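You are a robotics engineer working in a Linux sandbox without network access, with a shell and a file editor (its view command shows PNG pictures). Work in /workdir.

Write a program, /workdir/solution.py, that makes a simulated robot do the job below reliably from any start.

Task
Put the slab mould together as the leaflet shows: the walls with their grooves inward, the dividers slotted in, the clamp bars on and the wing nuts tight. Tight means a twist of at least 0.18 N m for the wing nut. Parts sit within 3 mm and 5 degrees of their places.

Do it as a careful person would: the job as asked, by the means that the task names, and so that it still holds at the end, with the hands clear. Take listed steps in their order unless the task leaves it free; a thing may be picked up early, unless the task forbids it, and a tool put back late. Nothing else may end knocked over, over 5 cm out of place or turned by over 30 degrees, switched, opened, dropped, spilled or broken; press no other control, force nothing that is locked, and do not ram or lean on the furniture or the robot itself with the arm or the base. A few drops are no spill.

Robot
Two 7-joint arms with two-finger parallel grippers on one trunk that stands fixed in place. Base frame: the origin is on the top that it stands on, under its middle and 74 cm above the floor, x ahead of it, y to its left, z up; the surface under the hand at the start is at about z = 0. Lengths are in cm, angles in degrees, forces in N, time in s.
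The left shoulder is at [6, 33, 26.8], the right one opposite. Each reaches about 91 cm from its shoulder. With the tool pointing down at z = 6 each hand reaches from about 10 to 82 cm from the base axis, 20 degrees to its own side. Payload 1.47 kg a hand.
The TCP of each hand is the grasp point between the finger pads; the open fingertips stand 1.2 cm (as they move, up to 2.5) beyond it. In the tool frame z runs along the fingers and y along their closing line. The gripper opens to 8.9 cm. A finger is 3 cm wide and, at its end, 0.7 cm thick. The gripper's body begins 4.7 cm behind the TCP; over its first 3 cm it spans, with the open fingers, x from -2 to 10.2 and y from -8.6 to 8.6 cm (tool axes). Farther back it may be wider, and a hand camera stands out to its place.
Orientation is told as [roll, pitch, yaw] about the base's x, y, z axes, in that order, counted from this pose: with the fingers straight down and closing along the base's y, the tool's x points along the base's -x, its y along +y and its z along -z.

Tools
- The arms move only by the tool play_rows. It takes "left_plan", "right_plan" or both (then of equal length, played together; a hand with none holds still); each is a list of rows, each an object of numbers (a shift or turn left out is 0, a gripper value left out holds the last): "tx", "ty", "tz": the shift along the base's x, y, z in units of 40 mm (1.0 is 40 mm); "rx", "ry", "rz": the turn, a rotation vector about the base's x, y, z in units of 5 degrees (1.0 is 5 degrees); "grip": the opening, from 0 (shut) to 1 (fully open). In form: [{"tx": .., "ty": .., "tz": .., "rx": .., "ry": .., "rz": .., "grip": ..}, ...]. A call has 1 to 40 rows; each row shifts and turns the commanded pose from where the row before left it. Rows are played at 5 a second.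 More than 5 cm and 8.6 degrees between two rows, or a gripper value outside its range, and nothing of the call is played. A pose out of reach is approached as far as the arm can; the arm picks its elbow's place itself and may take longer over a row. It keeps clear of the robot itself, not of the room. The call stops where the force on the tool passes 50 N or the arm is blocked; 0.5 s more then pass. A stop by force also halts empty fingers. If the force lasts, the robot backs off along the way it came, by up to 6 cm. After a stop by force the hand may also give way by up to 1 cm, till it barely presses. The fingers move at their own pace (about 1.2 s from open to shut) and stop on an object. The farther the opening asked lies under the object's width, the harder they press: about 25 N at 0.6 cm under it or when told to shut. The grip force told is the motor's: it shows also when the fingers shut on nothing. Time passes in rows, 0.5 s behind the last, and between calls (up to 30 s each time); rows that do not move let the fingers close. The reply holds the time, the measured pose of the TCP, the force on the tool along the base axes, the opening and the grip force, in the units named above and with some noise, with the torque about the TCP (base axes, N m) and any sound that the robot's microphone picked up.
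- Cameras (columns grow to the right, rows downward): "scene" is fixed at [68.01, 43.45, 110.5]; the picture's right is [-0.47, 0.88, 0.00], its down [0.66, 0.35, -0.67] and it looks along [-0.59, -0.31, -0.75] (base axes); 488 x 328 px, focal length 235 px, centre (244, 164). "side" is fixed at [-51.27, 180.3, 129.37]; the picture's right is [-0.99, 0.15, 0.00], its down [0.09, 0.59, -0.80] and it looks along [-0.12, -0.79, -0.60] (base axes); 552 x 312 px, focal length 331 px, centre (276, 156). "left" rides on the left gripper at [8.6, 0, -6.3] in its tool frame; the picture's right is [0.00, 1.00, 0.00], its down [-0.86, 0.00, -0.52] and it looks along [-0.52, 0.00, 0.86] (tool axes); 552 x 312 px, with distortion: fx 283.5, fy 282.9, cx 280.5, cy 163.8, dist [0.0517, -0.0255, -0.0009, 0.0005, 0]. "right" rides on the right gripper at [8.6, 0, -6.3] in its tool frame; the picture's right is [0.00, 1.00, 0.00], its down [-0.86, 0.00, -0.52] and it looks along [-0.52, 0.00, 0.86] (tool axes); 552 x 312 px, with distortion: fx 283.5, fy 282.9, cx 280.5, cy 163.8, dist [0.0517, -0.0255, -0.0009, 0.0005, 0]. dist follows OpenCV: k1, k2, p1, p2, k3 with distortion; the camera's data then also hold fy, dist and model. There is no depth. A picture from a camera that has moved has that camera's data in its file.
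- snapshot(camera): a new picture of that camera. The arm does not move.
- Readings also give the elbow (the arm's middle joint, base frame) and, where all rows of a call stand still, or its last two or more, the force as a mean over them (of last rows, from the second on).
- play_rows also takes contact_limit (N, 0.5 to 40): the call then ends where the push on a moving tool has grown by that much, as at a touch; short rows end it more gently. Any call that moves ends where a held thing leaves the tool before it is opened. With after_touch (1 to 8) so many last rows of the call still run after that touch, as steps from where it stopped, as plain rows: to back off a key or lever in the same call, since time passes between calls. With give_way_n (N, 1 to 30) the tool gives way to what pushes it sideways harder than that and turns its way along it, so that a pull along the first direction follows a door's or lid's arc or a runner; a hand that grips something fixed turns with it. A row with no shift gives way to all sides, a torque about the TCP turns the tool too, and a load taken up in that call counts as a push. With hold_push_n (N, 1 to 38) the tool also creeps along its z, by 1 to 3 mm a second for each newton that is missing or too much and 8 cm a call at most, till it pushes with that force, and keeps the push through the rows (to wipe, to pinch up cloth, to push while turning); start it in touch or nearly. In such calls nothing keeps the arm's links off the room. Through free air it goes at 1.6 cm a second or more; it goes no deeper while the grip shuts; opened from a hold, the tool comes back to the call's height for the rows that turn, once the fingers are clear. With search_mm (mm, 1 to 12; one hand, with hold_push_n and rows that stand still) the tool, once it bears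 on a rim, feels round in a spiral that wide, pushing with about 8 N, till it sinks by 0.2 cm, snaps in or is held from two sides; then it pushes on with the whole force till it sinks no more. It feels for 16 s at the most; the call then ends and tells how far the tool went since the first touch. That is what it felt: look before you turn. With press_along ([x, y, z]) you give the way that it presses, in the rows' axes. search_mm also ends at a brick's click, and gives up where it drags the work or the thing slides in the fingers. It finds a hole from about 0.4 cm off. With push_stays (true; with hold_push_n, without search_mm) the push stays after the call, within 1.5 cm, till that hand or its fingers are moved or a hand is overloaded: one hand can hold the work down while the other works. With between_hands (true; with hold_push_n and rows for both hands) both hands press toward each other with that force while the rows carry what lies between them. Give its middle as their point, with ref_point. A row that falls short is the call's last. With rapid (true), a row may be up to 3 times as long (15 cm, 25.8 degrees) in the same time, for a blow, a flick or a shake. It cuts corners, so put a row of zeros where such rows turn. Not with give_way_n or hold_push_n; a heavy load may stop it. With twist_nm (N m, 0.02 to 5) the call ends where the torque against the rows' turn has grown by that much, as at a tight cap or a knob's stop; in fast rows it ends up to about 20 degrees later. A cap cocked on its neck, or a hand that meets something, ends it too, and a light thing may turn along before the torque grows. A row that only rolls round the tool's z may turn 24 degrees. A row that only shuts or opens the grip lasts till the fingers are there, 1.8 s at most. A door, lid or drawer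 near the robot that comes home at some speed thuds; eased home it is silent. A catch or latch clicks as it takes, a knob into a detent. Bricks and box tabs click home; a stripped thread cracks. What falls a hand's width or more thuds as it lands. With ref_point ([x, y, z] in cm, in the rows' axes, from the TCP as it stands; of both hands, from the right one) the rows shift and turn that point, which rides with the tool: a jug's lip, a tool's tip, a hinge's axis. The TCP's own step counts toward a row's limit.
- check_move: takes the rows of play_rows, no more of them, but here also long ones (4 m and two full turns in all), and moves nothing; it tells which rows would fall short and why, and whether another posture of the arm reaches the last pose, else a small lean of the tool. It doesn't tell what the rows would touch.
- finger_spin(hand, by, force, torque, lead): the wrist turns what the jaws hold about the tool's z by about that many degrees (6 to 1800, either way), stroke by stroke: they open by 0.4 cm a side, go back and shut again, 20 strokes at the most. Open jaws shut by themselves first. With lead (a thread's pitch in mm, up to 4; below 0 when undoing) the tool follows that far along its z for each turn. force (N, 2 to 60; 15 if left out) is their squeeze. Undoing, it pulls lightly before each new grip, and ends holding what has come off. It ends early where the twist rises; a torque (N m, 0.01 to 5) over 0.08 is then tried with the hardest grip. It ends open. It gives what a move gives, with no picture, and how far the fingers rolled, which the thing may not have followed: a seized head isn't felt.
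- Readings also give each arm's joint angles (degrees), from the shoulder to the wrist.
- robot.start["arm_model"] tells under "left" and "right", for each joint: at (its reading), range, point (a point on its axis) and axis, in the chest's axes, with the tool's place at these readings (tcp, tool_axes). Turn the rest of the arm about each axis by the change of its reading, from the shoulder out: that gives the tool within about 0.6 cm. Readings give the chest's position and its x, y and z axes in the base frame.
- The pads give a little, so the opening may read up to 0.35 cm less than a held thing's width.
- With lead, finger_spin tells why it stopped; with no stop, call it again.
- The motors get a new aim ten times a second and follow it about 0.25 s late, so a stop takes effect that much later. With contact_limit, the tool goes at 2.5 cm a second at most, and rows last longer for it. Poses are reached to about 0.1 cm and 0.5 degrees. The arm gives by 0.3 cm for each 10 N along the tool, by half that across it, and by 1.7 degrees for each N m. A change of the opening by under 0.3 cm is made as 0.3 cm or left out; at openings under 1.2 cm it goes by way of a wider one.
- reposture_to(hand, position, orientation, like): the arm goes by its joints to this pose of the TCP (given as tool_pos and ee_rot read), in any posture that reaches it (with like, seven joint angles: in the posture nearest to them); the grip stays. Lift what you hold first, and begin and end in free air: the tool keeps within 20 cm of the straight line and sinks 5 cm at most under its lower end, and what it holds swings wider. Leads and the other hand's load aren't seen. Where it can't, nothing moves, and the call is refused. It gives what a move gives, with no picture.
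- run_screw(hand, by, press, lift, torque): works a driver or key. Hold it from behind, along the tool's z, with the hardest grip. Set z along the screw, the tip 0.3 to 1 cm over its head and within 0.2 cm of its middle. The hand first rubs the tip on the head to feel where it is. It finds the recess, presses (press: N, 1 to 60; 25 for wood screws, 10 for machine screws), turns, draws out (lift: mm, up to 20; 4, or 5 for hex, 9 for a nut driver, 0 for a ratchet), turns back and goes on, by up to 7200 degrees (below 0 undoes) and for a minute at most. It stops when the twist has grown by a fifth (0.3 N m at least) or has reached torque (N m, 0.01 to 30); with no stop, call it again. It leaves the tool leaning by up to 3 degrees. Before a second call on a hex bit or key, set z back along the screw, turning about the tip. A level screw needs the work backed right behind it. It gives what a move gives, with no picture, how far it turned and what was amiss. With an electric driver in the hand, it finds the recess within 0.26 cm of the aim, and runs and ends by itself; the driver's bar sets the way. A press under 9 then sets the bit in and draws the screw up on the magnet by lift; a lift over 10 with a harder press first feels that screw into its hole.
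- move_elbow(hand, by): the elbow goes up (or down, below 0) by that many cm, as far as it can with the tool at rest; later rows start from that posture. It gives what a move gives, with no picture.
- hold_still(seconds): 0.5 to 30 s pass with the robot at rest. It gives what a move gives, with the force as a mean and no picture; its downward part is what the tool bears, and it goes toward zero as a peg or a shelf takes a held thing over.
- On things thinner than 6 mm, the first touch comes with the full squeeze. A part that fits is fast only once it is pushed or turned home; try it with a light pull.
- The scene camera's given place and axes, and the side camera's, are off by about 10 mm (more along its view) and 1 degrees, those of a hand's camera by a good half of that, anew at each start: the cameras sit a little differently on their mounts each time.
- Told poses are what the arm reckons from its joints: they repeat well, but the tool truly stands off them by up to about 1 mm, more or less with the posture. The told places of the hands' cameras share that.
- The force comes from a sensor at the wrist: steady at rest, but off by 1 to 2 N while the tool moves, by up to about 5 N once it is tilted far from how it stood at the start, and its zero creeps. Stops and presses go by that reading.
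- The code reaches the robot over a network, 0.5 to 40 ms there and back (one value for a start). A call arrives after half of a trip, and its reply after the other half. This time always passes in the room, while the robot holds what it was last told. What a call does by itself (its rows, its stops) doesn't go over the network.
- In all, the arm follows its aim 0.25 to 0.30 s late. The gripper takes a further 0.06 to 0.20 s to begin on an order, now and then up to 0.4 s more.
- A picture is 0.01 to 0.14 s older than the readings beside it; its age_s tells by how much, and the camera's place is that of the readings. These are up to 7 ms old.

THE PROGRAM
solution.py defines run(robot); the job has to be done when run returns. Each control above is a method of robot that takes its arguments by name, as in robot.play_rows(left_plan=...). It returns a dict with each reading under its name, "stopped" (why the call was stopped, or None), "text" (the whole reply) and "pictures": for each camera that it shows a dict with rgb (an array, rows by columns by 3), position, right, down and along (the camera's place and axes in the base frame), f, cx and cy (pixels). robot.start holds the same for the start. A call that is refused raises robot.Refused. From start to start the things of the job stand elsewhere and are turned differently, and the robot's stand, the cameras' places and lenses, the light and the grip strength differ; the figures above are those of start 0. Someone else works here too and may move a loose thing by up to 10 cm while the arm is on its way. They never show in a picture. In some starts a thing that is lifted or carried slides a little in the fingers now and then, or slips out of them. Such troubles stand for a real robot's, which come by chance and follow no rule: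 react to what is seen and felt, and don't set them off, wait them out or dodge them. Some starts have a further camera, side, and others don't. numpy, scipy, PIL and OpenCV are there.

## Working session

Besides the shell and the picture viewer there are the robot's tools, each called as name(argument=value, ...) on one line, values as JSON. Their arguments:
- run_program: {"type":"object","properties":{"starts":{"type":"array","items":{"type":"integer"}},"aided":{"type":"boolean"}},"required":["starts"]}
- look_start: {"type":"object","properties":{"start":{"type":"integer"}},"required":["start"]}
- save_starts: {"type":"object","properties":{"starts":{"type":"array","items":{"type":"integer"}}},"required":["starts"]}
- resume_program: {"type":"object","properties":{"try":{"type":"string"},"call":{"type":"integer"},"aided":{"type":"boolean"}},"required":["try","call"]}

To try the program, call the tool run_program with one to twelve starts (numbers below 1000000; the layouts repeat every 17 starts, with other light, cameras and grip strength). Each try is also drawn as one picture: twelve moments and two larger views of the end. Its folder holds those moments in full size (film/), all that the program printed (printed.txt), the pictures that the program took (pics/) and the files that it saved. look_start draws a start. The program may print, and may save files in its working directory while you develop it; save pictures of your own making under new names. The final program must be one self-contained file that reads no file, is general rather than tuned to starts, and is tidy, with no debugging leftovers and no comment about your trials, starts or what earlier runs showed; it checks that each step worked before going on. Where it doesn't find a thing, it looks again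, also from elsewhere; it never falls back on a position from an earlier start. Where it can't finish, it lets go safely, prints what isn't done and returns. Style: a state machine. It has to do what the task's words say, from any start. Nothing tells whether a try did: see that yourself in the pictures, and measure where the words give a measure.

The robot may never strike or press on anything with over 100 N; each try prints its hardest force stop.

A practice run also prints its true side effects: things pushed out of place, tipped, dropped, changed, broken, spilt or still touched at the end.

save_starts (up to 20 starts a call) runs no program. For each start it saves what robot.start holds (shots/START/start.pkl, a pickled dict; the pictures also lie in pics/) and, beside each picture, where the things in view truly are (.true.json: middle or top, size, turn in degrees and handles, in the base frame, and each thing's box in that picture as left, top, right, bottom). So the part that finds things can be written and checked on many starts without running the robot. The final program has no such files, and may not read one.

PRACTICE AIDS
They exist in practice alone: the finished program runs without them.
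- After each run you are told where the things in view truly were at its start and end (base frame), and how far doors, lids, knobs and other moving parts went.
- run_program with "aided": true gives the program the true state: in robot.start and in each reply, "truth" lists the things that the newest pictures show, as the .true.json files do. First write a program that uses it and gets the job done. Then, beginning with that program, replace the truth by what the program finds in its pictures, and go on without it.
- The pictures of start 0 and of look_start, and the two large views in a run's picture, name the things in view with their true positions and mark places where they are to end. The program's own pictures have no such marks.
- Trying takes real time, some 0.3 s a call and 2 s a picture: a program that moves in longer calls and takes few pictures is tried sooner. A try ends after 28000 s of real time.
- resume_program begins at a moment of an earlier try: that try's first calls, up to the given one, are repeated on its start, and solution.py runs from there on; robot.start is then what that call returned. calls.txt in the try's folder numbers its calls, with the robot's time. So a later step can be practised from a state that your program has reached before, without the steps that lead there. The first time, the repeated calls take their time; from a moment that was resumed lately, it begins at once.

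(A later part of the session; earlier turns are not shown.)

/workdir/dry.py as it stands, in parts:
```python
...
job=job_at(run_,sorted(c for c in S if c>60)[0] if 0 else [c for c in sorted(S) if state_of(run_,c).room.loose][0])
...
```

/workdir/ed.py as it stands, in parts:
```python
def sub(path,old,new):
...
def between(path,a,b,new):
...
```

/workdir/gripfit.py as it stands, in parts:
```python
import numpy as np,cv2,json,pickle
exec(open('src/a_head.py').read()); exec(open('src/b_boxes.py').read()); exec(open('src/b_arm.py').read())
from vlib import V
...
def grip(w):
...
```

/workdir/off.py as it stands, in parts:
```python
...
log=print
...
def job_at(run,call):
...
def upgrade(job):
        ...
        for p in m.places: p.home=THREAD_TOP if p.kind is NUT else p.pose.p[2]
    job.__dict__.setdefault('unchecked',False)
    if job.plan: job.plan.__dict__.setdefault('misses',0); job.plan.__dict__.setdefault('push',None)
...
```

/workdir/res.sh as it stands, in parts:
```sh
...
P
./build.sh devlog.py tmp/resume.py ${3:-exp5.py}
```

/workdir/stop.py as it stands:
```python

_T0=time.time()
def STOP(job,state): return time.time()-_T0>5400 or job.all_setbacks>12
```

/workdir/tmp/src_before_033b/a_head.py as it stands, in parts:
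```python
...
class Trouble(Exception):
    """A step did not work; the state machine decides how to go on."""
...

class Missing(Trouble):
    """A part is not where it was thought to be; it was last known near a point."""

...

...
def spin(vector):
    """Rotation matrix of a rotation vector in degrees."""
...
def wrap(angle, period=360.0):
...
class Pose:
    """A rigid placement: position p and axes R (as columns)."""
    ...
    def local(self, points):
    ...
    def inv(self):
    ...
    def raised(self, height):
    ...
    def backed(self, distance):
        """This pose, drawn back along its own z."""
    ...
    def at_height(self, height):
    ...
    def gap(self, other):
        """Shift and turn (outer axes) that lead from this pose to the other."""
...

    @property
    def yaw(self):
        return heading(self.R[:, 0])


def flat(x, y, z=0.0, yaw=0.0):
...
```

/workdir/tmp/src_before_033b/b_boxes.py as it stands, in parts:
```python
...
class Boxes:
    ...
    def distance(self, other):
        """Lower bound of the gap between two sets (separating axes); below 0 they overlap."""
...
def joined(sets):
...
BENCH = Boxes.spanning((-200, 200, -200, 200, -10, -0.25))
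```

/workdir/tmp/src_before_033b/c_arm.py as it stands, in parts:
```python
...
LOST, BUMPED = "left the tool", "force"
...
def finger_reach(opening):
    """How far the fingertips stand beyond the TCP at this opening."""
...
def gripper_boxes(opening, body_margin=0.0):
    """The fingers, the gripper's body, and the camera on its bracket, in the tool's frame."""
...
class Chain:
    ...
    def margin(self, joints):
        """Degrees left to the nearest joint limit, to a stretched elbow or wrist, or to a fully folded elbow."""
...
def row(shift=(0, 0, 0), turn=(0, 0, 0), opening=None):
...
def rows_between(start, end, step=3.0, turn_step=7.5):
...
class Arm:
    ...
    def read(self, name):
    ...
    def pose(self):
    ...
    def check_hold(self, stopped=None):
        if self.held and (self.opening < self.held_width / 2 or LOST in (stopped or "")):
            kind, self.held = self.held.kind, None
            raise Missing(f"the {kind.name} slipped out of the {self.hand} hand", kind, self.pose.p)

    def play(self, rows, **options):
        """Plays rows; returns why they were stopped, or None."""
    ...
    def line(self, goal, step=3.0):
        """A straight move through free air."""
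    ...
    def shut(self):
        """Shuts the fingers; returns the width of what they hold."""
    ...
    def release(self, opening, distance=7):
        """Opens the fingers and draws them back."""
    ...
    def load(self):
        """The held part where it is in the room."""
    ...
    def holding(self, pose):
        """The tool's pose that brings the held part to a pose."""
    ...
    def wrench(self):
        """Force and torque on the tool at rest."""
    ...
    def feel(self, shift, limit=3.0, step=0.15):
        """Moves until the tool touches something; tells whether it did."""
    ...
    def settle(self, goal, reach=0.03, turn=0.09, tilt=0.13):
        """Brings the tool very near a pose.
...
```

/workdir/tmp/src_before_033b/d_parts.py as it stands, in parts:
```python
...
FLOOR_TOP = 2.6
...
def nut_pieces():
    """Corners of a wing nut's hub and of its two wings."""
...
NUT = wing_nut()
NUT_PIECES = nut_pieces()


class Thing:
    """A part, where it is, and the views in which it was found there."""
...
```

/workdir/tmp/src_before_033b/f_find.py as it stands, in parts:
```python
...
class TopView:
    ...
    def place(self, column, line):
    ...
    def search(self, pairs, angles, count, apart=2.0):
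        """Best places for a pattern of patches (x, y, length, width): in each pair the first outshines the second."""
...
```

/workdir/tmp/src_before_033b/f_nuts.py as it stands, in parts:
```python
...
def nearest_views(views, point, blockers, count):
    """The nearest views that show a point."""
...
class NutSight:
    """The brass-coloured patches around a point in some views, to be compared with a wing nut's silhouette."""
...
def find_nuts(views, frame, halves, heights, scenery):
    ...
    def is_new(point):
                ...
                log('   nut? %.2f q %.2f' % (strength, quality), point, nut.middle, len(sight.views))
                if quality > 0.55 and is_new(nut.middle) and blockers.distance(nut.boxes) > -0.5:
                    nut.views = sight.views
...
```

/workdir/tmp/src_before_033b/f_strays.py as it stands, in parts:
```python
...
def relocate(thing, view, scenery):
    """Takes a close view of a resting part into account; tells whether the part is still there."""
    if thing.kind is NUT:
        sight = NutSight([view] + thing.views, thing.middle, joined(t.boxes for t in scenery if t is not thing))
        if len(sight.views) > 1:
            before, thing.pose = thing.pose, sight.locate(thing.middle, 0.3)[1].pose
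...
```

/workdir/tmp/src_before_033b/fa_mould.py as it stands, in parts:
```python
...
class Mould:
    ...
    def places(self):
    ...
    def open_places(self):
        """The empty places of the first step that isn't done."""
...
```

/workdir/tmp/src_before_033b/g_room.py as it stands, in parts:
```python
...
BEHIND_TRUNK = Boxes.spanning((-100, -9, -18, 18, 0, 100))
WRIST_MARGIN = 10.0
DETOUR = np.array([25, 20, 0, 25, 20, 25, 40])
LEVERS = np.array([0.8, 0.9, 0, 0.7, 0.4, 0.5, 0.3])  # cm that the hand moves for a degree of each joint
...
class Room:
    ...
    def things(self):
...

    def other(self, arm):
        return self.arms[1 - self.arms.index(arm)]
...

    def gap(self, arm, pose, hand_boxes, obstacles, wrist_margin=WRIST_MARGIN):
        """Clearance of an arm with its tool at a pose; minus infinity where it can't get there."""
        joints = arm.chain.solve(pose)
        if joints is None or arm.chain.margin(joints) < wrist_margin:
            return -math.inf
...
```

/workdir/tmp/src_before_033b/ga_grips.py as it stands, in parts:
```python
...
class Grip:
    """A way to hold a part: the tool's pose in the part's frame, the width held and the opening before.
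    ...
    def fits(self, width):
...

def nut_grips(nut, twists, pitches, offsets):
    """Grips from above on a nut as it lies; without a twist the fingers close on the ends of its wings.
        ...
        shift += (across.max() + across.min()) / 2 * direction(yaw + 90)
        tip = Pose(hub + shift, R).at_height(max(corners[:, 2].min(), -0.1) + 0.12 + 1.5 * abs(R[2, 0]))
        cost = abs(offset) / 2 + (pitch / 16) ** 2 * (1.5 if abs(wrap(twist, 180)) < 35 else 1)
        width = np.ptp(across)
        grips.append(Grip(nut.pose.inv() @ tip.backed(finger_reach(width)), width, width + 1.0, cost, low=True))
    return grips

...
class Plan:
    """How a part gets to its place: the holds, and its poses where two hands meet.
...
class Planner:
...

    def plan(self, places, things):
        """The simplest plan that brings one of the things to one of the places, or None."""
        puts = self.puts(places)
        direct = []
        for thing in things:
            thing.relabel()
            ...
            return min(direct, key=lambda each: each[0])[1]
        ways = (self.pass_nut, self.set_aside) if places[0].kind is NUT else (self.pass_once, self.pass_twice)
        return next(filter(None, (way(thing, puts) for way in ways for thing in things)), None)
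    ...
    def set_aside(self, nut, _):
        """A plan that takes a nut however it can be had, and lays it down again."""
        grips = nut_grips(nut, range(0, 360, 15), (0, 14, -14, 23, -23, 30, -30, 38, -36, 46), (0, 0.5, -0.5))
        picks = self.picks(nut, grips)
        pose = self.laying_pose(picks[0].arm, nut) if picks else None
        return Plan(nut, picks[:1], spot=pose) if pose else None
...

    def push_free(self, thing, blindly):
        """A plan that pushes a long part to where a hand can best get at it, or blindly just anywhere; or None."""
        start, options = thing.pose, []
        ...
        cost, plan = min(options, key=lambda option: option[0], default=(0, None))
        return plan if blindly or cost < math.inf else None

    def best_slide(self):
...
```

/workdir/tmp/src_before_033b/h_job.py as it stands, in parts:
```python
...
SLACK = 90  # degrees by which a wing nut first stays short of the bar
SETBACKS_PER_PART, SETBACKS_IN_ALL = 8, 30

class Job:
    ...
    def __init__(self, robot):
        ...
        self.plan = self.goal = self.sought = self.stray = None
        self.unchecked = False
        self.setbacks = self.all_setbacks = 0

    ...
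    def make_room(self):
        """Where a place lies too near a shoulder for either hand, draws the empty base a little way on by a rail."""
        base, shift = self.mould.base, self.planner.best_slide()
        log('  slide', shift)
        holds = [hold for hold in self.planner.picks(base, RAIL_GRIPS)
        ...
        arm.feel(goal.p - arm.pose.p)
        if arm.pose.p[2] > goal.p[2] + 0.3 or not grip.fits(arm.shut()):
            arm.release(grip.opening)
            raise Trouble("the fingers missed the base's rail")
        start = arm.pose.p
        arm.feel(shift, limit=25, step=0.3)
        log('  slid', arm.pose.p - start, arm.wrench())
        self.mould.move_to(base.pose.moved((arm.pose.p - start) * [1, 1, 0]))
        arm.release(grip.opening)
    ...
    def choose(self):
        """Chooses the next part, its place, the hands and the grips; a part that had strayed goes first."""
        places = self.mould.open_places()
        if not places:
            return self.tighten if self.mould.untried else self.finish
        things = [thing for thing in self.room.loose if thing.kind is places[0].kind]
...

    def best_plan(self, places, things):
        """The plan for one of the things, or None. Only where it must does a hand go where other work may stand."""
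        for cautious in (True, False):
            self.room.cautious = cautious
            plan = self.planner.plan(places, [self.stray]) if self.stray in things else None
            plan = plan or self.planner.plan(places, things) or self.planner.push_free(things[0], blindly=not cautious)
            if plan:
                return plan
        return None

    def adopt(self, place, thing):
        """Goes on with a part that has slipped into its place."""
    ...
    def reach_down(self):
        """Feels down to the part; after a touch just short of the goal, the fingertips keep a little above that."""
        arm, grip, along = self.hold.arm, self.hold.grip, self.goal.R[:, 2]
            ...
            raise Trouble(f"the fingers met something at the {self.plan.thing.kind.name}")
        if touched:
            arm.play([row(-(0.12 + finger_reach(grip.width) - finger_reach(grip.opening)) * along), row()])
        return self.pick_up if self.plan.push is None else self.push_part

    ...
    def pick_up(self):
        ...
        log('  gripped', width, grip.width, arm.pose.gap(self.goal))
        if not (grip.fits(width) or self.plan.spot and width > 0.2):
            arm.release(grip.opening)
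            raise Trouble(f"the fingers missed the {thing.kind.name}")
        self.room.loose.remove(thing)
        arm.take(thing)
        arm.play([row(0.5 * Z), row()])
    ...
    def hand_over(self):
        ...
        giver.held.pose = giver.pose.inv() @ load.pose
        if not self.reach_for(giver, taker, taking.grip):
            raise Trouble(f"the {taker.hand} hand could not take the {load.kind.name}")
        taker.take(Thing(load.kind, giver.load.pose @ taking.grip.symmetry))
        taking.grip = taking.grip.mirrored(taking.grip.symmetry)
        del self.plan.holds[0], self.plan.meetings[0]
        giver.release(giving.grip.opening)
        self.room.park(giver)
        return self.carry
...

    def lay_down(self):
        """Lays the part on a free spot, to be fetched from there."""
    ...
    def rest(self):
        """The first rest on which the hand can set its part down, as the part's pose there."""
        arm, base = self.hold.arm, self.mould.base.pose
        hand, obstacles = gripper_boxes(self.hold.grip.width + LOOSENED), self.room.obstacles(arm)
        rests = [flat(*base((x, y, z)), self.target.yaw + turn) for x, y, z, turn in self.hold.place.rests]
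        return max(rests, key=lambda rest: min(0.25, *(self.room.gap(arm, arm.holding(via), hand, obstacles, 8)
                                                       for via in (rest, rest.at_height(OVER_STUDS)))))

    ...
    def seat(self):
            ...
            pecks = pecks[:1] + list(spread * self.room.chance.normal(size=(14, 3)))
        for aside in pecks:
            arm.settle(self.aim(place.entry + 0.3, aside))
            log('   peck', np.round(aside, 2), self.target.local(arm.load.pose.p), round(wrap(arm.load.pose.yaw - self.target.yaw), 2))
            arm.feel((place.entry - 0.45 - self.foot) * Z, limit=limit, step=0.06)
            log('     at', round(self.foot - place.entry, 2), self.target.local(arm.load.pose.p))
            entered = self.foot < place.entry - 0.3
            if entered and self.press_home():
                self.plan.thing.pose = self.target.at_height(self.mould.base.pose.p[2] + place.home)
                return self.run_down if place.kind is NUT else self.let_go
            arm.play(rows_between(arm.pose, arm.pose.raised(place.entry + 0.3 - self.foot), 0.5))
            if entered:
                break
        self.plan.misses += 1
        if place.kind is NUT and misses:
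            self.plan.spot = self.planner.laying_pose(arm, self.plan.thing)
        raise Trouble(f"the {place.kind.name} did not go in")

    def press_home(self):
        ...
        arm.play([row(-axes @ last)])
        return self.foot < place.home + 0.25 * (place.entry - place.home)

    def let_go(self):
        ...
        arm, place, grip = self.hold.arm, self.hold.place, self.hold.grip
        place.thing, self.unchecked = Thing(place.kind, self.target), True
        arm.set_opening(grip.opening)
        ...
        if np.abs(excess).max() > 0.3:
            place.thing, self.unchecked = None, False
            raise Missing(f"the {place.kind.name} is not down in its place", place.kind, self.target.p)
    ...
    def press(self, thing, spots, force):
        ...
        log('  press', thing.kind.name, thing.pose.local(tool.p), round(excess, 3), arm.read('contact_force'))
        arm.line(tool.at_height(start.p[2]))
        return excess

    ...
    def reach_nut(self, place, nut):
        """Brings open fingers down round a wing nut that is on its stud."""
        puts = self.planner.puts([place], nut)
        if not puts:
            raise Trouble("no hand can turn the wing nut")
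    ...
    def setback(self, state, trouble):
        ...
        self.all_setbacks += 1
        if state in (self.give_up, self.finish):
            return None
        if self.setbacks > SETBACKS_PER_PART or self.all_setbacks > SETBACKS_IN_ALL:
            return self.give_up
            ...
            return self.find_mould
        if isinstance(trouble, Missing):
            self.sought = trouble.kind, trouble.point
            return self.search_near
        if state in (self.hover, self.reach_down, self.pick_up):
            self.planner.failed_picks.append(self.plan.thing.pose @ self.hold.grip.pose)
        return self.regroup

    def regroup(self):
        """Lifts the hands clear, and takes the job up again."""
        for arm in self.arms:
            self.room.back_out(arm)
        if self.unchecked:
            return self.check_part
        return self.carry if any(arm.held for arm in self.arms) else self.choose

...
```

```bash
cd /workdir && cat > e1.py <<'E'
from ed import *
H='src/h_job.py'; G='src/ga_grips.py'; R='src/g_room.py'; C='src/c_arm.py'; A='src/a_head.py'
# troubles
sub(A,'''class Missing(Trouble):''','''class Turned(Trouble):
    """A part has turned in the fingers, which still hold it."""


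class Missing(Trouble):''')
sub(C,'''        if self.held and (self.opening < self.held_width / 2 or LOST in (stopped or "")):
            kind, self.held = self.held.kind, None
            raise Missing(f"the {kind.name} slipped out of the {self.hand} hand", kind, self.pose.p)
''','''        if self.held and (self.opening < min(0.2, self.held_width / 2) or LOST in (stopped or "")):
            kind, self.held = self.held.kind, None
            raise Missing(f"the {kind.name} slipped out of the {self.hand} hand", kind, self.pose.p)
        if self.held and self.opening < 0.75 * self.held_width - 0.1:
            self.held_width = self.opening
            raise Turned(f"the {self.held.kind.name} has turned in the {self.hand} hand")
''')
# margins
sub(R,'''WRIST_MARGIN = 10.0
''','')
sub(R,'''    def other(self, arm):''','''    @property
    def joint_margin(self):
        return 10 if self.cautious else 3

    def other(self, arm):''')
sub(R,'''    def gap(self, arm, pose, hand_boxes, obstacles, wrist_margin=WRIST_MARGIN):''','''    def gap(self, arm, pose, hand_boxes, obstacles, joint_margin=None):''')
sub(R,'''arm.chain.margin(joints) < wrist_margin:''','''arm.chain.margin(joints) < (joint_margin or self.joint_margin):''')
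sub(H,'''self.room.gap(arm, arm.holding(via), hand, obstacles, 8)
''','''self.room.gap(arm, arm.holding(via), hand, obstacles, margin)
''')
sub(H,'''        arm, base = self.hold.arm, self.mould.base.pose
        hand, obstacles = gripper_boxes(self.hold.grip.width + LOOSENED)''','''        arm, base, margin = self.hold.arm, self.mould.base.pose, self.room.joint_margin - 2
        hand, obstacles = gripper_boxes(self.hold.grip.width + LOOSENED)''')
sub(G,'''    def plan(self, places, things):
        """The simplest plan that brings one of the things to one of the places, or None."""
        puts = self.puts(places)
        direct = []
''','''    def plan(self, puts, things):
        """The simplest plan that brings one of the things to one of the puts, or None."""
        direct = []
''')
sub(G,'''if places[0].kind is NUT else''','''if things[0].kind is NUT else''')
between(H,'''    def best_plan(self, places, things):''','''    def adopt(self''','''    def best_plan(self, places, things):
        """The plan for one of the things, or None."""
        for puts in self.planner.puts_by_caution(places):
            plan = self.planner.plan(puts, [self.stray]) if self.stray in things else None
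            plan = plan or self.planner.plan(puts, things) or self.planner.push_free(things[0])
            if plan:
                return plan
        return None

''')
sub(G,'''    def plan(self, puts, things):''','''    def puts_by_caution(self, places, thing=None):
        """First the cautious puts; then those that go near a joint's limit or where other work may stand."""
        for cautious in (True, False):
            self.room.cautious = cautious
            if puts := self.puts(places, thing):
                yield puts

    def plan(self, puts, things):''')
sub(G,'''    def push_free(self, thing, blindly):
        """A plan that pushes a long part to where a hand can best get at it, or blindly just anywhere; or None."""''','''    def push_free(self, thing):
        """A plan that pushes a long part to where a hand can best get at it, as a last resort just anywhere; or None."""''')
sub(G,'''return plan if blindly or cost < math.inf else None''','''return plan if cost < math.inf or not self.room.cautious else None''')
sub(H,'''        puts = self.planner.puts([place], nut)
        if not puts:''','''        puts = next(self.planner.puts_by_caution([place], nut), None)
        if not puts:''')
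# nut grips
sub(G,'''        cost = abs(offset) / 2 + (pitch / 16) ** 2 * (1.5 if abs(wrap(twist, 180)) < 35 else 1)
        width = np.ptp(across)
        grips.append(Grip(nut.pose.inv() @ tip.backed(finger_reach(width)), width, width + 1.0, cost, low=True))
''','''        by_wings, width, ends = abs(wrap(twist, 180)) < 35, np.ptp(across), tip.local(nut.pose(WING_ENDS))
        bite = np.where(np.abs(ends[..., 0]) < 1.4, -ends[..., 2], 0).max(1).min() if by_wings else 1.0
        cost = abs(offset) / 2 + (pitch / 16) ** 2 * (1.5 if by_wings else 1) + 10 * max(0, 0.45 - bite)
        if bite > 0.15:
            grips.append(Grip(nut.pose.inv() @ tip.backed(finger_reach(width)), width, width + 1.0, cost, low=True))
''')
sub('src/d_parts.py','''NUT_PIECES = nut_pieces()
''','''NUT_PIECES = nut_pieces()
WING_ENDS = [[(x, y, z) for y in (0.16, -0.16) for z in np.linspace(0.62, 1.85, 5)] for x in (1.74, -1.74)]
''')
# finding nuts
sub('src/f_nuts.py','''                if quality > 0.55 and is_new(nut.middle) and blockers.distance(nut.boxes) > -0.5:''','''                resting = blockers.distance(nut.boxes) > -0.5 and (blockers + BENCH).distance(nut.boxes) < 1.5
                if quality > 0.55 and resting and is_new(nut.middle):''')
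sub('src/f_strays.py','''tells whether the part is still there."""
    if thing.kind is NUT:
        sight = NutSight([view] + thing.views, thing.middle, joined(t.boxes for t in scenery if t is not thing))
''','''tells whether the part may still be there."""
    if thing.kind is NUT:
        blockers = joined(other.boxes for other in scenery if other is not thing)
        if not nearest_views([view], thing.middle, blockers, 1):
            return True
        sight = NutSight([view] + thing.views, thing.middle, blockers)
''')
# job
sub(H,'SETBACKS_PER_PART, SETBACKS_IN_ALL = 8, 30','SETBACKS_PER_PART, SETBACKS_IN_ALL = 16, 60')
sub(H,'''        self.unchecked = False
        self.setbacks = self.all_setbacks = 0''','''        self.resume_at = self.survey
        self.setbacks = self.all_setbacks = 0''')
sub(H,'''        base, shift = self.mould.base, self.planner.best_slide()
''','''        self.resume_at = self.make_room if self.setbacks < 3 else self.choose
        base, shift = self.mould.base, self.planner.best_slide()
''')
sub(H,'''        if arm.pose.p[2] > goal.p[2] + 0.3 or not grip.fits(arm.shut()):
            arm.release(grip.opening)
            raise Trouble("the fingers missed the base's rail")
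        start = arm.pose.p
''','''        if arm.pose.p[2] > goal.p[2] + 0.3 or not grip.fits(arm.shut()):
            log('  rail', arm.pose.gap(goal), arm.opening, arm.wrench())
            self.planner.failed_picks.append(goal)
            arm.release(grip.opening)
            raise Trouble("the fingers missed the base's rail")
        start, self.resume_at = arm.pose.p, self.choose
''')
sub(H,'''        places = self.mould.open_places()
        if not places:
            return self.tighten''','''        places, self.resume_at = self.mould.open_places(), self.choose
        if not places:
            return self.tighten''')
sub(H,'''        """Feels down to the part; after a touch just short of the goal, the fingertips keep a little above that."""''','''        """Feels down to the part; after a touch just short of the goal, the fingertips keep room to shut above that."""''')
sub(H,'''        if touched:
            arm.play([row(-(0.12 + finger_reach(grip.width) - finger_reach(grip.opening)) * along), row()])
''','''        if touched and grip.low:
            arm.feel(0.45 * along, limit=2.5, step=0.06)
            log('  again', arm.pose.gap(self.goal), arm.read('contact_force'))
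        if touched:
            room = finger_reach(grip.width) - finger_reach(grip.opening) + (0 if grip.low else 0.12)
            arm.play([row(-room * along), row()])
''')
sub(H,'''        if not (grip.fits(width) or self.plan.spot and width > 0.2):
            arm.release(grip.opening)
            raise Trouble(f"the fingers missed the {thing.kind.name}")
        self.room.loose.remove(thing)
''','''        caught = grip.fits(width) or self.plan.spot and width > 0.2
        if caught or thing.kind is NUT:
            self.room.loose.remove(thing)
        if not caught:
            arm.release(grip.opening)
            text = f"the fingers missed the {thing.kind.name}"
            raise Missing(text, NUT, thing.middle) if thing.kind is NUT else Trouble(text)
''')
sub(H,'''        if not self.reach_for(giver, taker, taking.grip):
            raise Trouble(f"the {taker.hand} hand could not take the {load.kind.name}")
''','''        if not self.reach_for(giver, taker, taking.grip):
            self.plan.misses += 1
            if self.plan.misses > 1:
                self.plan_to_lay_down()
            raise Trouble(f"the {taker.hand} hand could not take the {load.kind.name}")
        self.plan.misses = 0
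''')
sub(H,'''    def lay_down(self):''','''    def plan_to_lay_down(self):
        """Changes the plan: a wing nut goes to a free spot, any other part back to where it was."""
        arm, thing = self.hold.arm, self.plan.thing
        spot = self.planner.laying_pose(arm, thing) if thing.kind is NUT else None
        self.plan = Plan(thing, [self.hold], spot=spot or arm.holding(thing.pose))

    def lay_down(self):''')
sub(H,'''        if place.kind is NUT and misses:
            self.plan.spot = self.planner.laying_pose(arm, self.plan.thing)
''','''        if place.kind is NUT and misses:
            self.plan_to_lay_down()
''')
sub(H,'''        for aside in pecks:
            arm.settle(self.aim(place.entry + 0.3, aside))
''','''        above = place.entry + (0.45 if place.kind is NUT else 0.3)
        for aside in pecks:
            arm.settle(self.aim(above, aside))
''')
sub(H,'''            entered = self.foot < place.entry - 0.3
            if entered and self.press_home():''','''            excess = self.foot - place.entry
            if excess < -0.3 and self.press_home():''')
sub(H,'''            arm.play(rows_between(arm.pose, arm.pose.raised(place.entry + 0.3 - self.foot), 0.5))
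            if entered:
                break
''','''            if place.kind is NUT and excess > 0.15:  # it has slid down between the pads
                arm.held.pose = arm.pose.inv() @ arm.load.pose.raised(-excess)
            arm.play(rows_between(arm.pose, arm.pose.raised(above - self.foot), 0.5))
            if excess < -0.3 or excess > 0.2 and place.kind is not NUT:
                break
''')
sub(H,'''        return self.foot < place.home + 0.25 * (place.entry - place.home)''','''        return self.foot < place.home + max(0.36, 0.25 * (place.entry - place.home))''')
sub(H,'''        place.thing, self.unchecked = Thing(place.kind, self.target), True''','''        place.thing, self.resume_at = Thing(place.kind, self.target), self.check_part''')
sub(H,'''            place.thing, self.unchecked = None, False''','''            place.thing, self.resume_at = None, self.choose''')
sub(H,'''        self.unchecked = False
        self.room.go''','''        self.resume_at = self.choose
        self.room.go''')
sub(H,'''        arm.line(tool.at_height(start.p[2]))
        return excess''','''        arm.line(tool.at_height(start.p[2]), step=1.0)
        return excess''')
sub(H,'''        if isinstance(trouble, Missing):
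            self.sought = trouble.kind, trouble.point
            return self.search_near
        if state in (self.hover, self.reach_down, self.pick_up):
            self.planner.failed_picks.append(self.plan.thing.pose @ self.hold.grip.pose)
        return self.regroup
''','''        if state in (self.hover, self.reach_down, self.pick_up):
            self.planner.failed_picks.append(self.plan.thing.pose @ self.hold.grip.pose)
        if isinstance(trouble, Missing):
            self.sought = trouble.kind, trouble.point
            return self.search_near
        if isinstance(trouble, Turned) and not self.plan.spot:
            self.plan_to_lay_down()
        return self.regroup
''')
sub(H,'''        if self.unchecked:
            return self.check_part
        return self.carry if any(arm.held for arm in self.arms) else self.choose''','''        return self.carry if any(arm.held for arm in self.arms) else self.resume_at''')
sub('devlog.py',"job.__dict__.setdefault('unchecked',False)","job.__dict__.setdefault('resume_at',job.choose)")
E
PYTHONPATH=. python e1.py && ./build.sh devlog.py stop.py exp5.py && grep -n "unchecked\|WRIST_MARGIN\|planner.plan(\|push_free\|best_plan" src/*.py dry.py off.py; cat dry.py
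```

```text
src/ga_grips.py:232:    def push_free(self, thing):
src/h_job.py:227:        self.plan = self.best_plan(places, things)
src/h_job.py:234:    def best_plan(self, places, things):
src/h_job.py:237:            plan = self.planner.plan(puts, [self.stray]) if self.stray in things else None
src/h_job.py:238:            plan = plan or self.planner.plan(puts, things) or self.planner.push_free(things[0])
off.py:74:    job.__dict__.setdefault('unchecked',False)
"""offline dry run: python dry.py RUN [v]"""
from off import *
import off
run_=sys.argv[1]; run_=run_ if '_' in run_ else ('015_start2' if run_=='2' else glob.glob(f'runs/02[23]_start{run_}')[0][5:]); verbose=len(sys.argv)>2
S=pickle.load(open(f'runs/{run_}/states.pkl','rb'))
job=job_at(run_,sorted(c for c in S if c>60)[0] if 0 else [c for c in sorted(S) if state_of(run_,c).room.loose][0])
off.log=(lambda *a: print(*a)) if verbose else (lambda *a: None)
off.said=lambda t:''
for a in job.arms: a.link.reading.setdefault('text',''); a.link.reading['text']=''
STATE=['']; ROWS=[0]; WORST={}
def play(self,rows,**o):
    pose=self.pose; op=None
    for r in rows:
        pose=Pose(pose.p+4*np.array([r['tx'],r['ty'],r['tz']]),spin(5*np.array([r['rx'],r['ry'],r['rz']]))@pose.R)
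        if 'grip' in r: op=r['grip']*FULL_OPEN
    ROWS[0]+=len(rows)
    j=self.chain.solve(pose,True)
    if j is None or self.chain.margin(j)<0: print('   UNREACHABLE',STATE[0],self.hand,pose.p,j)
    if j is None: return 'blocked'
    if op==0: op=WIDTH[0]
    put(self,pose,op); return None
WIDTH=[0]; RESTS=[]
Arm.play=play; Arm.reposture=lambda s,g: put(s,g); Arm.straighten=lambda s:None
Arm.wrench=lambda s:[]; Arm.settle=lambda s,g,**k: put(s,g); Arm.twist=lambda s,n: 0 if n==2 else 1
Room.view=lambda s,a: None; off.relocate=lambda *a:True; off.refit=lambda *a,**k:True
Mould.measure=lambda *a,**k: []
Job.measure=lambda *a:True
Job.size_up=lambda s: (print("   ASKEW",s.plan.thing.kind.name,[(h.arm.hand,h.cost,h.grip.pose.p,h.grip.pose.R[:,2],h.grip.pose.R[:,1]) for h in s.plan.holds]),s.carry)[1]
def feel(self,shift,limit=3.,step=.15):
    shift=np.array(shift,float); s=STATE[0]; touch=False
    if s=='set_level': shift=shift+Z; touch=True; R=[flat(*job.mould.base.pose(r[:3]),job.target.yaw+r[3]) for r in job.hold.place.rests]; L=job.hold.arm.load.pose; RESTS.append('%s%d/%d'%(job.hold.place.kind.name[:3],np.argmin([np.linalg.norm((r.p-L.p)[:2])+abs(wrap(r.yaw-L.yaw))-1e-3*i for i,r in enumerate(R)]),len(R)-1)) if job.hold.place.kind is not NUT else 0
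    if s=='lay_down': shift=-2*Z; touch=True
    if s=='seat' and limit==4.5: shift=(job.hold.place.home-job.foot)*Z; touch=True
    if s in('let_go','run_down'): shift=-1.6*Z; touch=True
    play(self,[row(shift)]); return touch
Arm.feel=feel
def search_near(self):
    kind,pt=self.sought
    if self.plan and self.plan.spot: t=Thing(kind,Pose(self.plan.spot(2.37*Z)+.6*Z,spin(np.random.uniform(0,360)*Z)@spin(115*X)).backed(1.05)); self.room.loose.append(t); self.stray=t; self.plan=None; return self.choose
    if self.plan and self.plan.push is not None: t=self.plan.thing; t.pose=t.pose.moved(self.plan.push-1.3*unit(self.plan.push)); self.room.loose.append(t); self.stray=t; print('   PUSHED',self.plan.push,self.hold.arm.hand,self.goal.R[:,2],self.goal.R[:,1],self.goal.p); self.plan=None; return self.choose
    print('   LOST',kind.name,pt); return None
Job.search_near=search_near
def search_wide(self): print('   NOT FOUND',self.mould.open_places()[0].kind.name); self.mould.open_places()[0].thing=Thing(self.mould.open_places()[0].kind,self.mould.target(self.mould.open_places()[0])); return self.choose
Job.search_wide=search_wide
_tn=Job.turn_nut
def tn(self,a,s,**k):
    _tn(self,a,s,**k); return STATE[0]=='tighten'
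Job.turn_nut=tn
np.random.seed(0); state=job.make_room; t0=time.time(); out=[]
while state:
    STATE[0]=n=state.__name__; t1=time.time()
    if job.plan: WIDTH[0]=job.plan.holds[1 if n=='hand_over' else 0].grip.width if n!='let_go' else 0
    if n=='make_room': WIDTH[0]=RAIL_WIDTH; b0=job.mould.base.pose.p
    if n=='tighten': WIDTH[0]=.37; job.arms[0].link.reading.update(left_wrist_torque=[0,0,1],right_wrist_torque=[0,0,1])
    if verbose: print('==',n)
    try: state=state()
    except Trouble as t: print('   in',n,job.plan and (job.plan.thing.kind.name,job.plan.thing.middle),end=' '); state=job.setback(state,t)
    if n=='make_room' and (b0!=job.mould.base.pose.p).any(): out.append('slide%s'%(job.mould.base.pose.p-b0).round(1))
    if time.time()-t1>20: print('   SLOW',n,round(time.time()-t1))
    if n=='choose' and state and state.__name__=='hover':
        p=job.plan; out.append(p.thing.kind.name[:3]+':'+''.join(h.arm.hand[0] for h in p.holds)+('*' if p.spot else '')+'%.0f'%sum(h.cost for h in p.holds))
    if job.all_setbacks>5: break
print(run_,' '.join(out),'rows',ROWS[0],'cpu',round(time.time()-t0)); print('      ',*RESTS)
```

```bash
cd /workdir && cat > e1.py <<'E'
from ed import *
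H='src/h_job.py'
sub(H,'''        if state in (self.give_up, self.finish):
            return None
''','''        if state in (self.give_up, self.finish):
            return self.finish if state == self.give_up else None
''')
sub('off.py',"job.__dict__.setdefault('unchecked',False)","job.__dict__.setdefault('resume_at',job.choose)")
E
PYTHONPATH=. python e1.py && ./build.sh devlog.py stop.py exp5.py && cat off.py && time timeout 570 ./dryall.sh 0 3 7 11 13 16
```

```text
import sys,json,glob,os,pickle,time
exec(open('/workdir/tmp/lib.py').read())
log=print
from montage import montage
np.set_printoptions(precision=3,suppress=True,linewidth=200)
CAM=Pose([8.64,0,-6.24],np.c_[[0,1,0],[-.8552,0,-.5182],[-.5182,0,.8552]])
def load_view(png,eye,opening=8.87):
    j=json.load(open(png[:-4]+'.json')); j['rgb']=cv2.imread(png)[...,::-1].copy()
    v=View(j,eye,Boxes()); v.robot_boxes=gripper_boxes(opening).placed(v.told@CAM.inv()).grown(.2); v.name=os.path.basename(png); return v
def draw(v,things,k=2,reach=1.5,gamma=.8,others=()):
    im=cv2.resize(((v.rgb[...,::-1]/255.)**gamma*255).astype(np.uint8),None,fx=k,fy=k,interpolation=cv2.INTER_CUBIC)
    c=v.colours()
    for t in things:
        m=Match(v,c,t,joined(o.boxes for o in list(things)+list(others) if o is not t).grown(.15),reach)
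        for p,h in zip(v.project(m.points),m.hits):
            cv2.circle(im,tuple(((p+.5)*k-.5).round().astype(int)),1 if k>2 else 0,(0,255,0) if h else (0,0,255),-1)
    return im
def edge_report(views,thing,others=()):
    """mean outward offset in cm for every straight edge"""
    o=thing.outline(); key=np.round(np.c_[o.outward,(o.points*o.outward).sum(1),o.points[:,2]],2); acc={}
    for v in views:
        m=Match(v,v.colours(),thing,joined(x.boxes for x in others if x is not thing).grown(.15),2)
        rate=(m.pull*(o.outward[m.index]@thing.pose.R.T)).sum(1)
        for i,d,r,s in zip(m.index,m.offset,rate,m.strength):
            if s>3: acc.setdefault(tuple(key[i]),[]).append((d/r,d))
    for k,a in sorted(acc.items()):
        a=np.array(a)
        if len(a)>8: print('  n',np.array(k[:2]),'at',k[3],'z',k[4],'N',len(a),'cm %.3f px %.2f mad %.2f'%(np.median(a[:,0]),np.median(a[:,1]),np.median(abs(a[:,1]-np.median(a[:,1])))))
class FakeRobot:
    def __init__(s,start): s.start=start
def load_shots(path,eyes=None):
    D=pickle.load(open(path,'rb')); link=Link(FakeRobot(D['start'])); arms=[Arm(link,h) for h in HANDS]
    eyes=eyes or {h:Eye() for h in HANDS}; V=[]
    for s in D['shots']:
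        link.reading.update(s['reading']); a=arms[HANDS.index(s['hand'])]; o=arms[1-HANDS.index(s['hand'])]
        fingers=finger_boxes(a.opening)
        v=View(s['picture'],eyes[s['hand']],TRUNK+o.boxes()+a.pedestal+fingers.placed(a.pose).grown(.15)); v.hand=s['hand']; v.truth=s['reading'].get('truth',[]); v.tag=s.get('tag'); v.tool=a.pose; V.append(v)
    return V,eyes,arms,D
def gray(a,k=1):
    lo,hi=np.percentile(a,[.2,99.9]); im=np.clip((a-lo)/(hi-lo),0,1)*255
    return cv2.resize(cv2.cvtColor(im.astype(np.uint8),cv2.COLOR_GRAY2BGR),None,fx=k,fy=k)
def all_truth(V):
    T=[]
    for v in V:
        for t in v.truth:
            if not any(t['name']==u['name'] and np.allclose(t['centre'],u['centre'],atol=.3) for u in T): T.append(t)
    return T
import base64,zlib,io
def state_of(run,call,link=None):
    S=pickle.load(open(f'runs/{run}/states.pkl','rb'))
    class U(pickle.Unpickler):
        def persistent_load(s,k): return link if k=='link' else None if k=='view' else globals()[k]
    return U(io.BytesIO(zlib.decompress(base64.b64decode(S[call])))).load()[0]
def load_run(run,call):
    job=state_of(run,call); V,eyes,arms,D=load_shots(f'runs/{run}/shots.pkl',{a.hand:a.eye for a in job.arms})
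    for a in job.arms: a.link=arms[0].link
    return V,job

def job_at(run,call):
    D=pickle.load(open(f'runs/{run}/shots.pkl','rb')); link=Link(FakeRobot(D['start'])); job=state_of(run,call,link)
    link.reading.update(getattr(job,'reading',{})); upgrade(job); return job
def put(arm,pose,opening=None):
    r=arm.link.reading; r[arm.hand+'_tool_pos']=pose.p; r[arm.hand+'_ee_rot']=Rotation.from_matrix(pose.R@TOOL_DOWN).as_euler('xyz',degrees=True); r[arm.hand+'_joint angles']=arm.chain.solve(pose,True)
    if opening is not None: r[arm.hand+'_gripper_width']=opening

def upgrade(job):
    room=job.room
    room.__dict__.setdefault('chance',np.random.default_rng(0)); room.__dict__.setdefault('cautious',True)
    for a in job.arms: a.__dict__.setdefault('balked',False); a.__dict__.setdefault('wary',False); c=functools.partial(Boxes.column,*a.chain.shoulder[:2]); a.stem=c(6.4,0,1.5)+c(5,0,33)
    m=room.mould
    if m:
        m.__dict__.setdefault('untried',[m.steps[-1][c] for c in (0,3,1,2)]*2)
        for p in m.places: p.home=THREAD_TOP if p.kind is NUT else p.pose.p[2]
    job.__dict__.setdefault('resume_at',job.choose)
    if job.plan: job.plan.__dict__.setdefault('misses',0); job.plan.__dict__.setdefault('push',None)
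    if m:
        for p,q in zip(m.places,[q for s in leaflet_steps() for q in s]): p.rests=q.rests
    if 'other_work' not in room.__dict__:
        f=room.fixtures; foot=Pose(f.centres[2],f.axes[2])@Pose((0,-29.75,-75))
        room.fixtures=leaflet_boxes(foot)+wall_boxes(foot)+Boxes(f.centres[3:],f.axes[3:],f.halves[3:]); room.other_work=leaflet_boxes(foot,36,120)
        parts=[t for t in room.loose if t.kind in (ONE_SLOT,TWO_SLOT)]
        if parts: room.other_work+=Holder(parts,job.bench,21.5,1.75).beyond
022_start0 lon:r0 lon:l0 sho:r0 sho:r2 two:l0 one:l0 one:l0 cla:r0 cla:r0 win:lr2 win:r*2 win:rl1 win:r*0 win:rl1 win:l*1 win:lr2 rows 4625 cpu 57
       lon0/2 lon0/2 sho0/3 sho0/3 two0/7 one0/5 one0/5 cla0/2 cla0/2
022_start3 lon:r0 lon:r1 sho:r0 sho:l0 two:l0 one:l0 one:l0 cla:r0 cla:r0 win:lr3 win:lr2 win:l*4 win:lr1 win:l*1 win:lr1 rows 4429 cpu 53
       lon0/2 lon0/2 sho1/3 sho0/3 two0/7 one0/5 one0/5 cla0/2 cla0/2
   SLOW choose 41
   ASKEW clamp bar [('right', np.float64(5.637685863301794), array([3.5  , 0.447, 2.936]), array([-0.   , -0.208, -0.978]), array([-0.   , -0.978,  0.208])), ('left', 0.0, array([-3.5  , -1.625,  0.6  ]), array([ 0.,  1., -0.]), array([0., 0., 1.])), ('right',
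022_start7 slide[ 4.  0. -0.] lon:r1 lon:r5 sho:l1 sho:r1 two:r1 one:r1 one:r1 cla:r1 cla:rlr6 win:r0 win:rl5 win:lr10 win:r*5 win:lr2 rows 3959 cpu 77
       lon0/2 lon0/2 sho2/3 sho0/3 two0/7 one0/5 one0/5 cla0/2 cla0/2
023_start11 lon:r1 lon:r2 sho:l0 sho:r1 two:r1 one:r1 one:r1 cla:r0 cla:r1 win:lr7 win:r*1 win:lr2 win:l*1 win:lr1 win:l*2 win:lr5 rows 4328 cpu 53
       lon0/2 lon0/2 sho0/3 sho0/3 two0/7 one0/5 one0/5 cla0/2 cla0/2
023_start13 slide[ 4.  -0.1  0. ] lon:l1 lon:l4 sho:l1 sho:l1 two:r1 one:r1 one:l1 cla:r0 cla:rl5 win:lr2 win:l*2 win:rl1 win:l*6 win:rl2 win:l*1 win:rl4 rows 4631 cpu 76
       lon0/2 lon0/2 sho0/3 sho0/3 two5/7 one0/5 one0/5 cla0/2 cla0/2
   NOT FOUND one-slot divider
   ASKEW clamp bar [('right', np.float64(5.7929097836449595), array([-3.5  ,  0.447,  2.936]), array([ 0.   , -0.208, -0.978]), array([ 0.   ,  0.978, -0.208])), ('left', 0.0, array([ 3.5  , -1.625,  0.6  ]), array([ 0.,  1., -0.]), array([-0., -0., -1.])), ('
023_start16 lon:r1 lon:r7 sho:l1 sho:r1 two:r1 one:r1 cla:r1 cla:rlr6 win:lr2 win:r*3 win:lr1 win:r*5 win:lr2 win:l*1 win:lr3 rows 4395 cpu 56
       lon0/2 lon0/2 sho0/3 sho0/3 two0/7 one0/5 cla0/2 cla0/2
real	3m8.081s
user	6m12.770s
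sys	0m0.389s
```

```bash
cd /workdir && cat > t58.py <<'E'
from off import *
import off,re
off.log=lambda *a:None
run=sys.argv[1]
calls=[int(l.split()[3]) for l in open(f'runs/{run}/out.txt') if l.startswith('== choose')]
for c in calls:
    job=job_at(run,c)
    if job.mould.open_places() and job.mould.open_places()[0].kind is NUT: break
rng=np.random.default_rng(1); b=job.mould.base.pose
for k in range(10):
    for _ in range(200):
        x,y=rng.uniform(-8,8,2)
        t=Thing(NUT,Pose(b((x,y,FLOOR_TOP+.62)),spin(rng.uniform(0,360)*Z)@spin(115*X)).backed(1.05))
        if joined(o.boxes for o in job.mould.things[1:]).distance(t.boxes)>0.05: break
    job.room.loose=[t]; job.stray=t; t0=time.time()
    p=job.best_plan(job.mould.open_places(),[t])
    print(round(x,1),round(y,1),round(wrap(t.pose.yaw-b.yaw,180)),p and ([(h.arm.hand,round(h.cost,1),round(h.grip.width,2),round(wrap((t.pose@h.grip.pose).yaw-b.yaw,180))) for h in p.holds],bool(p.spot)),round(time.time()-t0))
E
(OMP_NUM_THREADS=1 timeout 500 python t58.py 032_start52 > tmp/a.txt 2>&1 &); OMP_NUM_THREADS=1 timeout 500 python t58.py 032_start60; cat tmp/a.txt
```

```text
-0.7 -5.9 -37 None 16
-4.7 -3.8 88 None 16
0.3 -6.1 43 None 16
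-5.6 5.1 64 None 15
5.8 6.0 -12 None 15
-6.3 2.1 -45 None 15
-6.8 -3.9 -87 None 16
-6.2 -4.7 -80 None 16
-0.2 -4.6 46 ([('left', np.float64(0.6), np.float64(2.99), 16)], True) 6
0.1 4.6 -75 None 15
```

```bash
cd /workdir && python - <<'E'
import glob,re
import numpy as np
for f in sorted(glob.glob('runs/0[1-3]*/out.txt')):
    L=open(f).read().split('\n'); state=None; base=None
    for i,l in enumerate(L):
        if l.startswith('=='): state=l.split()[1]
        m=re.search(r'base \[\s*(\S+)\s+(\S+)\s+\S+\s*\] (\S+)',l)
        if m: base=np.array([float(m.group(1)),float(m.group(2))])
        if 'slipped out' in l:
            fl=next((x for x in L[i:i+200] if x.startswith('  find ')),'')
            print(f.split('/')[1],state,l[11:],base,fl[7:150])
E
```

```text
015_start0 pick_up the short wall slipped out of the right hand [28.778 -4.211] short wall [34.45 24.92  2.  ] [(array([35.531, 24.856,  3.303]), array([ 0.001, -0.001, -1.   ]))]
028_start17 pick_up the wing nut slipped out of the left hand [28.713 -4.207] wing nut [45.57 34.77  2.  ] [(array([46.455, 34.525,  0.6  ]), array([ 0.146,  0.926, -0.347]))]
028_start19 pick_up the short wall slipped out of the right hand [29.456 -2.36 ] short wall [34.41 24.97  2.  ] [(array([35.782, 25.   ,  3.258]), array([-0.001, -0.01 , -1.   ]))]
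028_start19 pick_up the short wall slipped out of the right hand [29.456 -2.36 ] short wall [34.35 24.93  2.  ] [(array([35.669, 21.493,  2.543]), array([-0.002, -1.   , -0.002]))]
028_start23 pick_up the wing nut slipped out of the right hand [32.909 -2.979] wing nut [12.77 -7.37  2.  ] [(array([12.535, -7.549,  0.691]), array([ 0.118,  0.9  , -0.42 ]))]
029_start39 line_up the short wall slipped out of the right hand [ 31.481 -14.061] short wall [33.94  0.79  2.  ] [(array([32.853,  4.034,  2.522]), array([ 0.001, -1.   ,  0.007]))]
029_start43 pick_up the short wall slipped out of the right hand [ 34.224 -12.839] short wall [34.3  14.71  2.  ] [(array([35.311, 16.576,  2.567]), array([ 0.001,  1.   , -0.011]))]
029_start49 pick_up the long wall slipped out of the right hand [31.306 -3.21 ] long wall [33.07 14.45  2.  ] []
032_start53 set_level the wing nut slipped out of the right hand [29.502 -2.264] wing nut [39.83 24.44  2.  ] [(array([34.557, 38.473,  1.049]), array([-0.062,  0.022,  0.998]))]
032_start55 pick_up the long wall slipped out of the right hand [ 30.455 -13.489] long wall [32.95  6.08  2.  ] [(array([31.862,  5.976,  3.268]), array([-0.002,  0.004,  1.   ]))]
032_start55 pick_up the wing nut slipped out of the right hand [ 30.455 -13.489] wing nut [35.25 27.7   2.  ] [(array([35.689, 26.419,  0.615]), array([-0.181,  0.91 , -0.374]))]
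032_start56 pick_up the wing nut slipped out of the left hand [ 31.545 -14.041] wing nut [ 6.87 12.71  2.  ] [(array([ 8.537, 17.393,  0.589]), array([ 0.115,  0.91 , -0.398]))]
032_start56 lay_down the wing nut slipped out of the left hand [ 31.545 -14.041] wing nut [33.15 11.15  2.  ] [(array([29.212, 12.4  ,  2.482]), array([ 0.366,  0.885, -0.287]))]
032_start60 set_level the long wall slipped out of the right hand [ 34.236 -12.751] long wall [ 35.9 -17.7   2. ] [(array([ 34.527, -17.632,   5.062]), array([0.001, 0.02 , 1.   ]))]
032_start60 line_up the short wall slipped out of the right hand [ 34.236 -12.751] short wall [ 25.4  -14.31   2.  ] []
032_start60 set_level the clamp bar slipped out of the right hand [ 34.236 -12.751] clamp bar [39.67 -7.87  2.  ] [(array([ 40.32 , -12.14 ,   7.545]), array([0.004, 0.034, 0.999]))]
032_start61 pick_up the wing nut slipped out of the right hand [ 30.364 -12.592] wing nut [28.93 27.11  2.  ] [(array([29.231, 27.49 ,  0.689]), array([-0.214,  0.939, -0.269]))]
032_start61 pick_up the wing nut slipped out of the left hand [ 30.364 -12.592] wing nut [12.32 19.83  2.  ] [(array([11.063, 21.247,  0.731]), array([ 0.161,  0.926, -0.342]))]
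032_start62 lay_down the wing nut slipped out of the left hand [ 32.774 -21.934] wing nut [15.25 -9.94  2.  ] [(array([15.306, -7.947,  0.618]), array([ 0.136,  0.932, -0.337]))]
032_start62 lay_down the wing nut slipped out of the right hand [ 32.774 -21.934] wing nut [36.    7.34  2.  ] []
032_start64 hand_over the wing nut slipped out of the left hand [29.943 27.817] wing nut [37.88 13.87  2.  ] [(array([38.587, 14.005,  1.509]), array([-0.114,  0.051,  0.992]))]
032_start65 pick_up the wing nut slipped out of the left hand [32.057  7.342] wing nut [18.9  37.67  2.  ] [(array([19.007, 37.794, 12.932]), array([ 0.065,  0.899, -0.434]))]
032_start67 pick_up the wing nut slipped out of the right hand [ 33.408 -32.186] wing nut [ 10.97 -17.87   2.  ] [(array([  9.718, -13.113,   0.6  ]), array([-0.16 ,  0.916, -0.367]))]
032_start67 set_level the wing nut slipped out of the right hand [ 33.408 -32.186] wing nut [ 33.98 -14.02   2.  ] [(array([ 33.89 , -11.941,   1.395]), array([ 0.147,  0.927, -0.344]))]
032_start67 set_level the wing nut slipped out of the right hand [ 33.408 -32.186] wing nut [ 40.28 -11.82   2.  ] [(array([40.331, -8.426,  1.42 ]), array([ 0.011,  0.938, -0.346]))]
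032_start67 set_level the wing nut slipped out of the right hand [ 33.408 -32.186] wing nut [ 33.41 -11.66   2.  ] [(array([35.798, -3.493,  1.373]), array([ 0.148,  0.937, -0.316]))]
032_start67 hand_over the wing nut slipped out of the left hand [ 33.408 -32.186] wing nut [35.82 -7.6   2.  ] [(array([34.576, -9.637,  1.393]), array([ 0.138,  0.944, -0.3  ]))]
032_start67 hand_over the wing nut slipped out of the left hand [ 33.408 -32.186] wing nut [39.75 -1.94  2.  ] [(array([39.749, -2.388,  1.617]), array([-0.389,  0.917, -0.083]))]
```

```bash
cd /workdir && cat > e1.py <<'E'
from ed import *
G='src/ga_grips.py'
sub(G,'''def nut_grips(nut, twists, pitches, offsets):''','''def nut_grips(nut, twists, pitches, offsets, lift=0.12, play=1.0):''')
sub(G,'''-0.1) + 0.12 + 1.5''','''-0.1) + lift + 1.5''')
sub(G,'''width, width + 1.0, cost, low=True))''','''width, width + play, cost, low=True))''')
sub(G,'''        """A plan that takes a nut however it can be had, and lays it down again."""
        grips = nut_grips(nut, range(0, 360, 15), (0, 14, -14, 23, -23, 30, -30, 38, -36, 46), (0, 0.5, -0.5))
        picks = self.picks(nut, grips)
''','''        """A plan that takes a nut however it can be had, in a narrow spot with less play, and lays it down again."""
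        twists = range(0, 360, 15)
        picks = self.picks(nut, nut_grips(nut, twists, (0, 14, -14, 23, -23, 30, -30, 38, -36, 46), (0, 0.5, -0.5)))
        picks = picks or self.picks(nut, nut_grips(nut, twists, (0, 6, -6), (0, 0.5, -0.5, 1, -1, 1.5, -1.5), 0.45, 0.3))
''')
E
PYTHONPATH=. python e1.py && ./build.sh devlog.py stop.py exp5.py
(OMP_NUM_THREADS=1 timeout 500 python t58.py 032_start52 > tmp/a.txt 2>&1 &); OMP_NUM_THREADS=1 timeout 500 python t58.py 032_start60; cat tmp/a.txt
```

```text
-0.7 -5.9 -37 None 41
-4.7 -3.8 88 ([('left', np.float64(1.0), np.float64(3.52), -2)], True) 13
0.3 -6.1 43 None 39
-5.6 5.1 64 None 38
5.8 6.0 -12 None 37
-6.3 2.1 -45 None 35
-6.8 -3.9 -87 ([('left', np.float64(1.2), np.float64(3.52), 3)], True) 13
-6.2 -4.7 -80 ([('left', np.float64(2.4), np.float64(3.68), -5)], True) 10
-0.2 -4.6 46 ([('left', np.float64(0.6), np.float64(2.99), 16)], True) 6
0.1 4.6 -75 ([('left', np.float64(0.0), np.float64(3.52), 15)], True) 8
-0.7 -5.9 8 None 32
0.3 -6.1 87 None 32
-5.6 5.1 -72 None 31
5.8 6.0 32 None 30
5.2 6.2 -80 None 29
-5.4 -2.0 -24 None 33
-6.3 2.1 -1 None 54
5.9 2.1 -26 None 53
-6.2 -4.7 -35 None 62
-0.2 -4.6 -90 None 58
```

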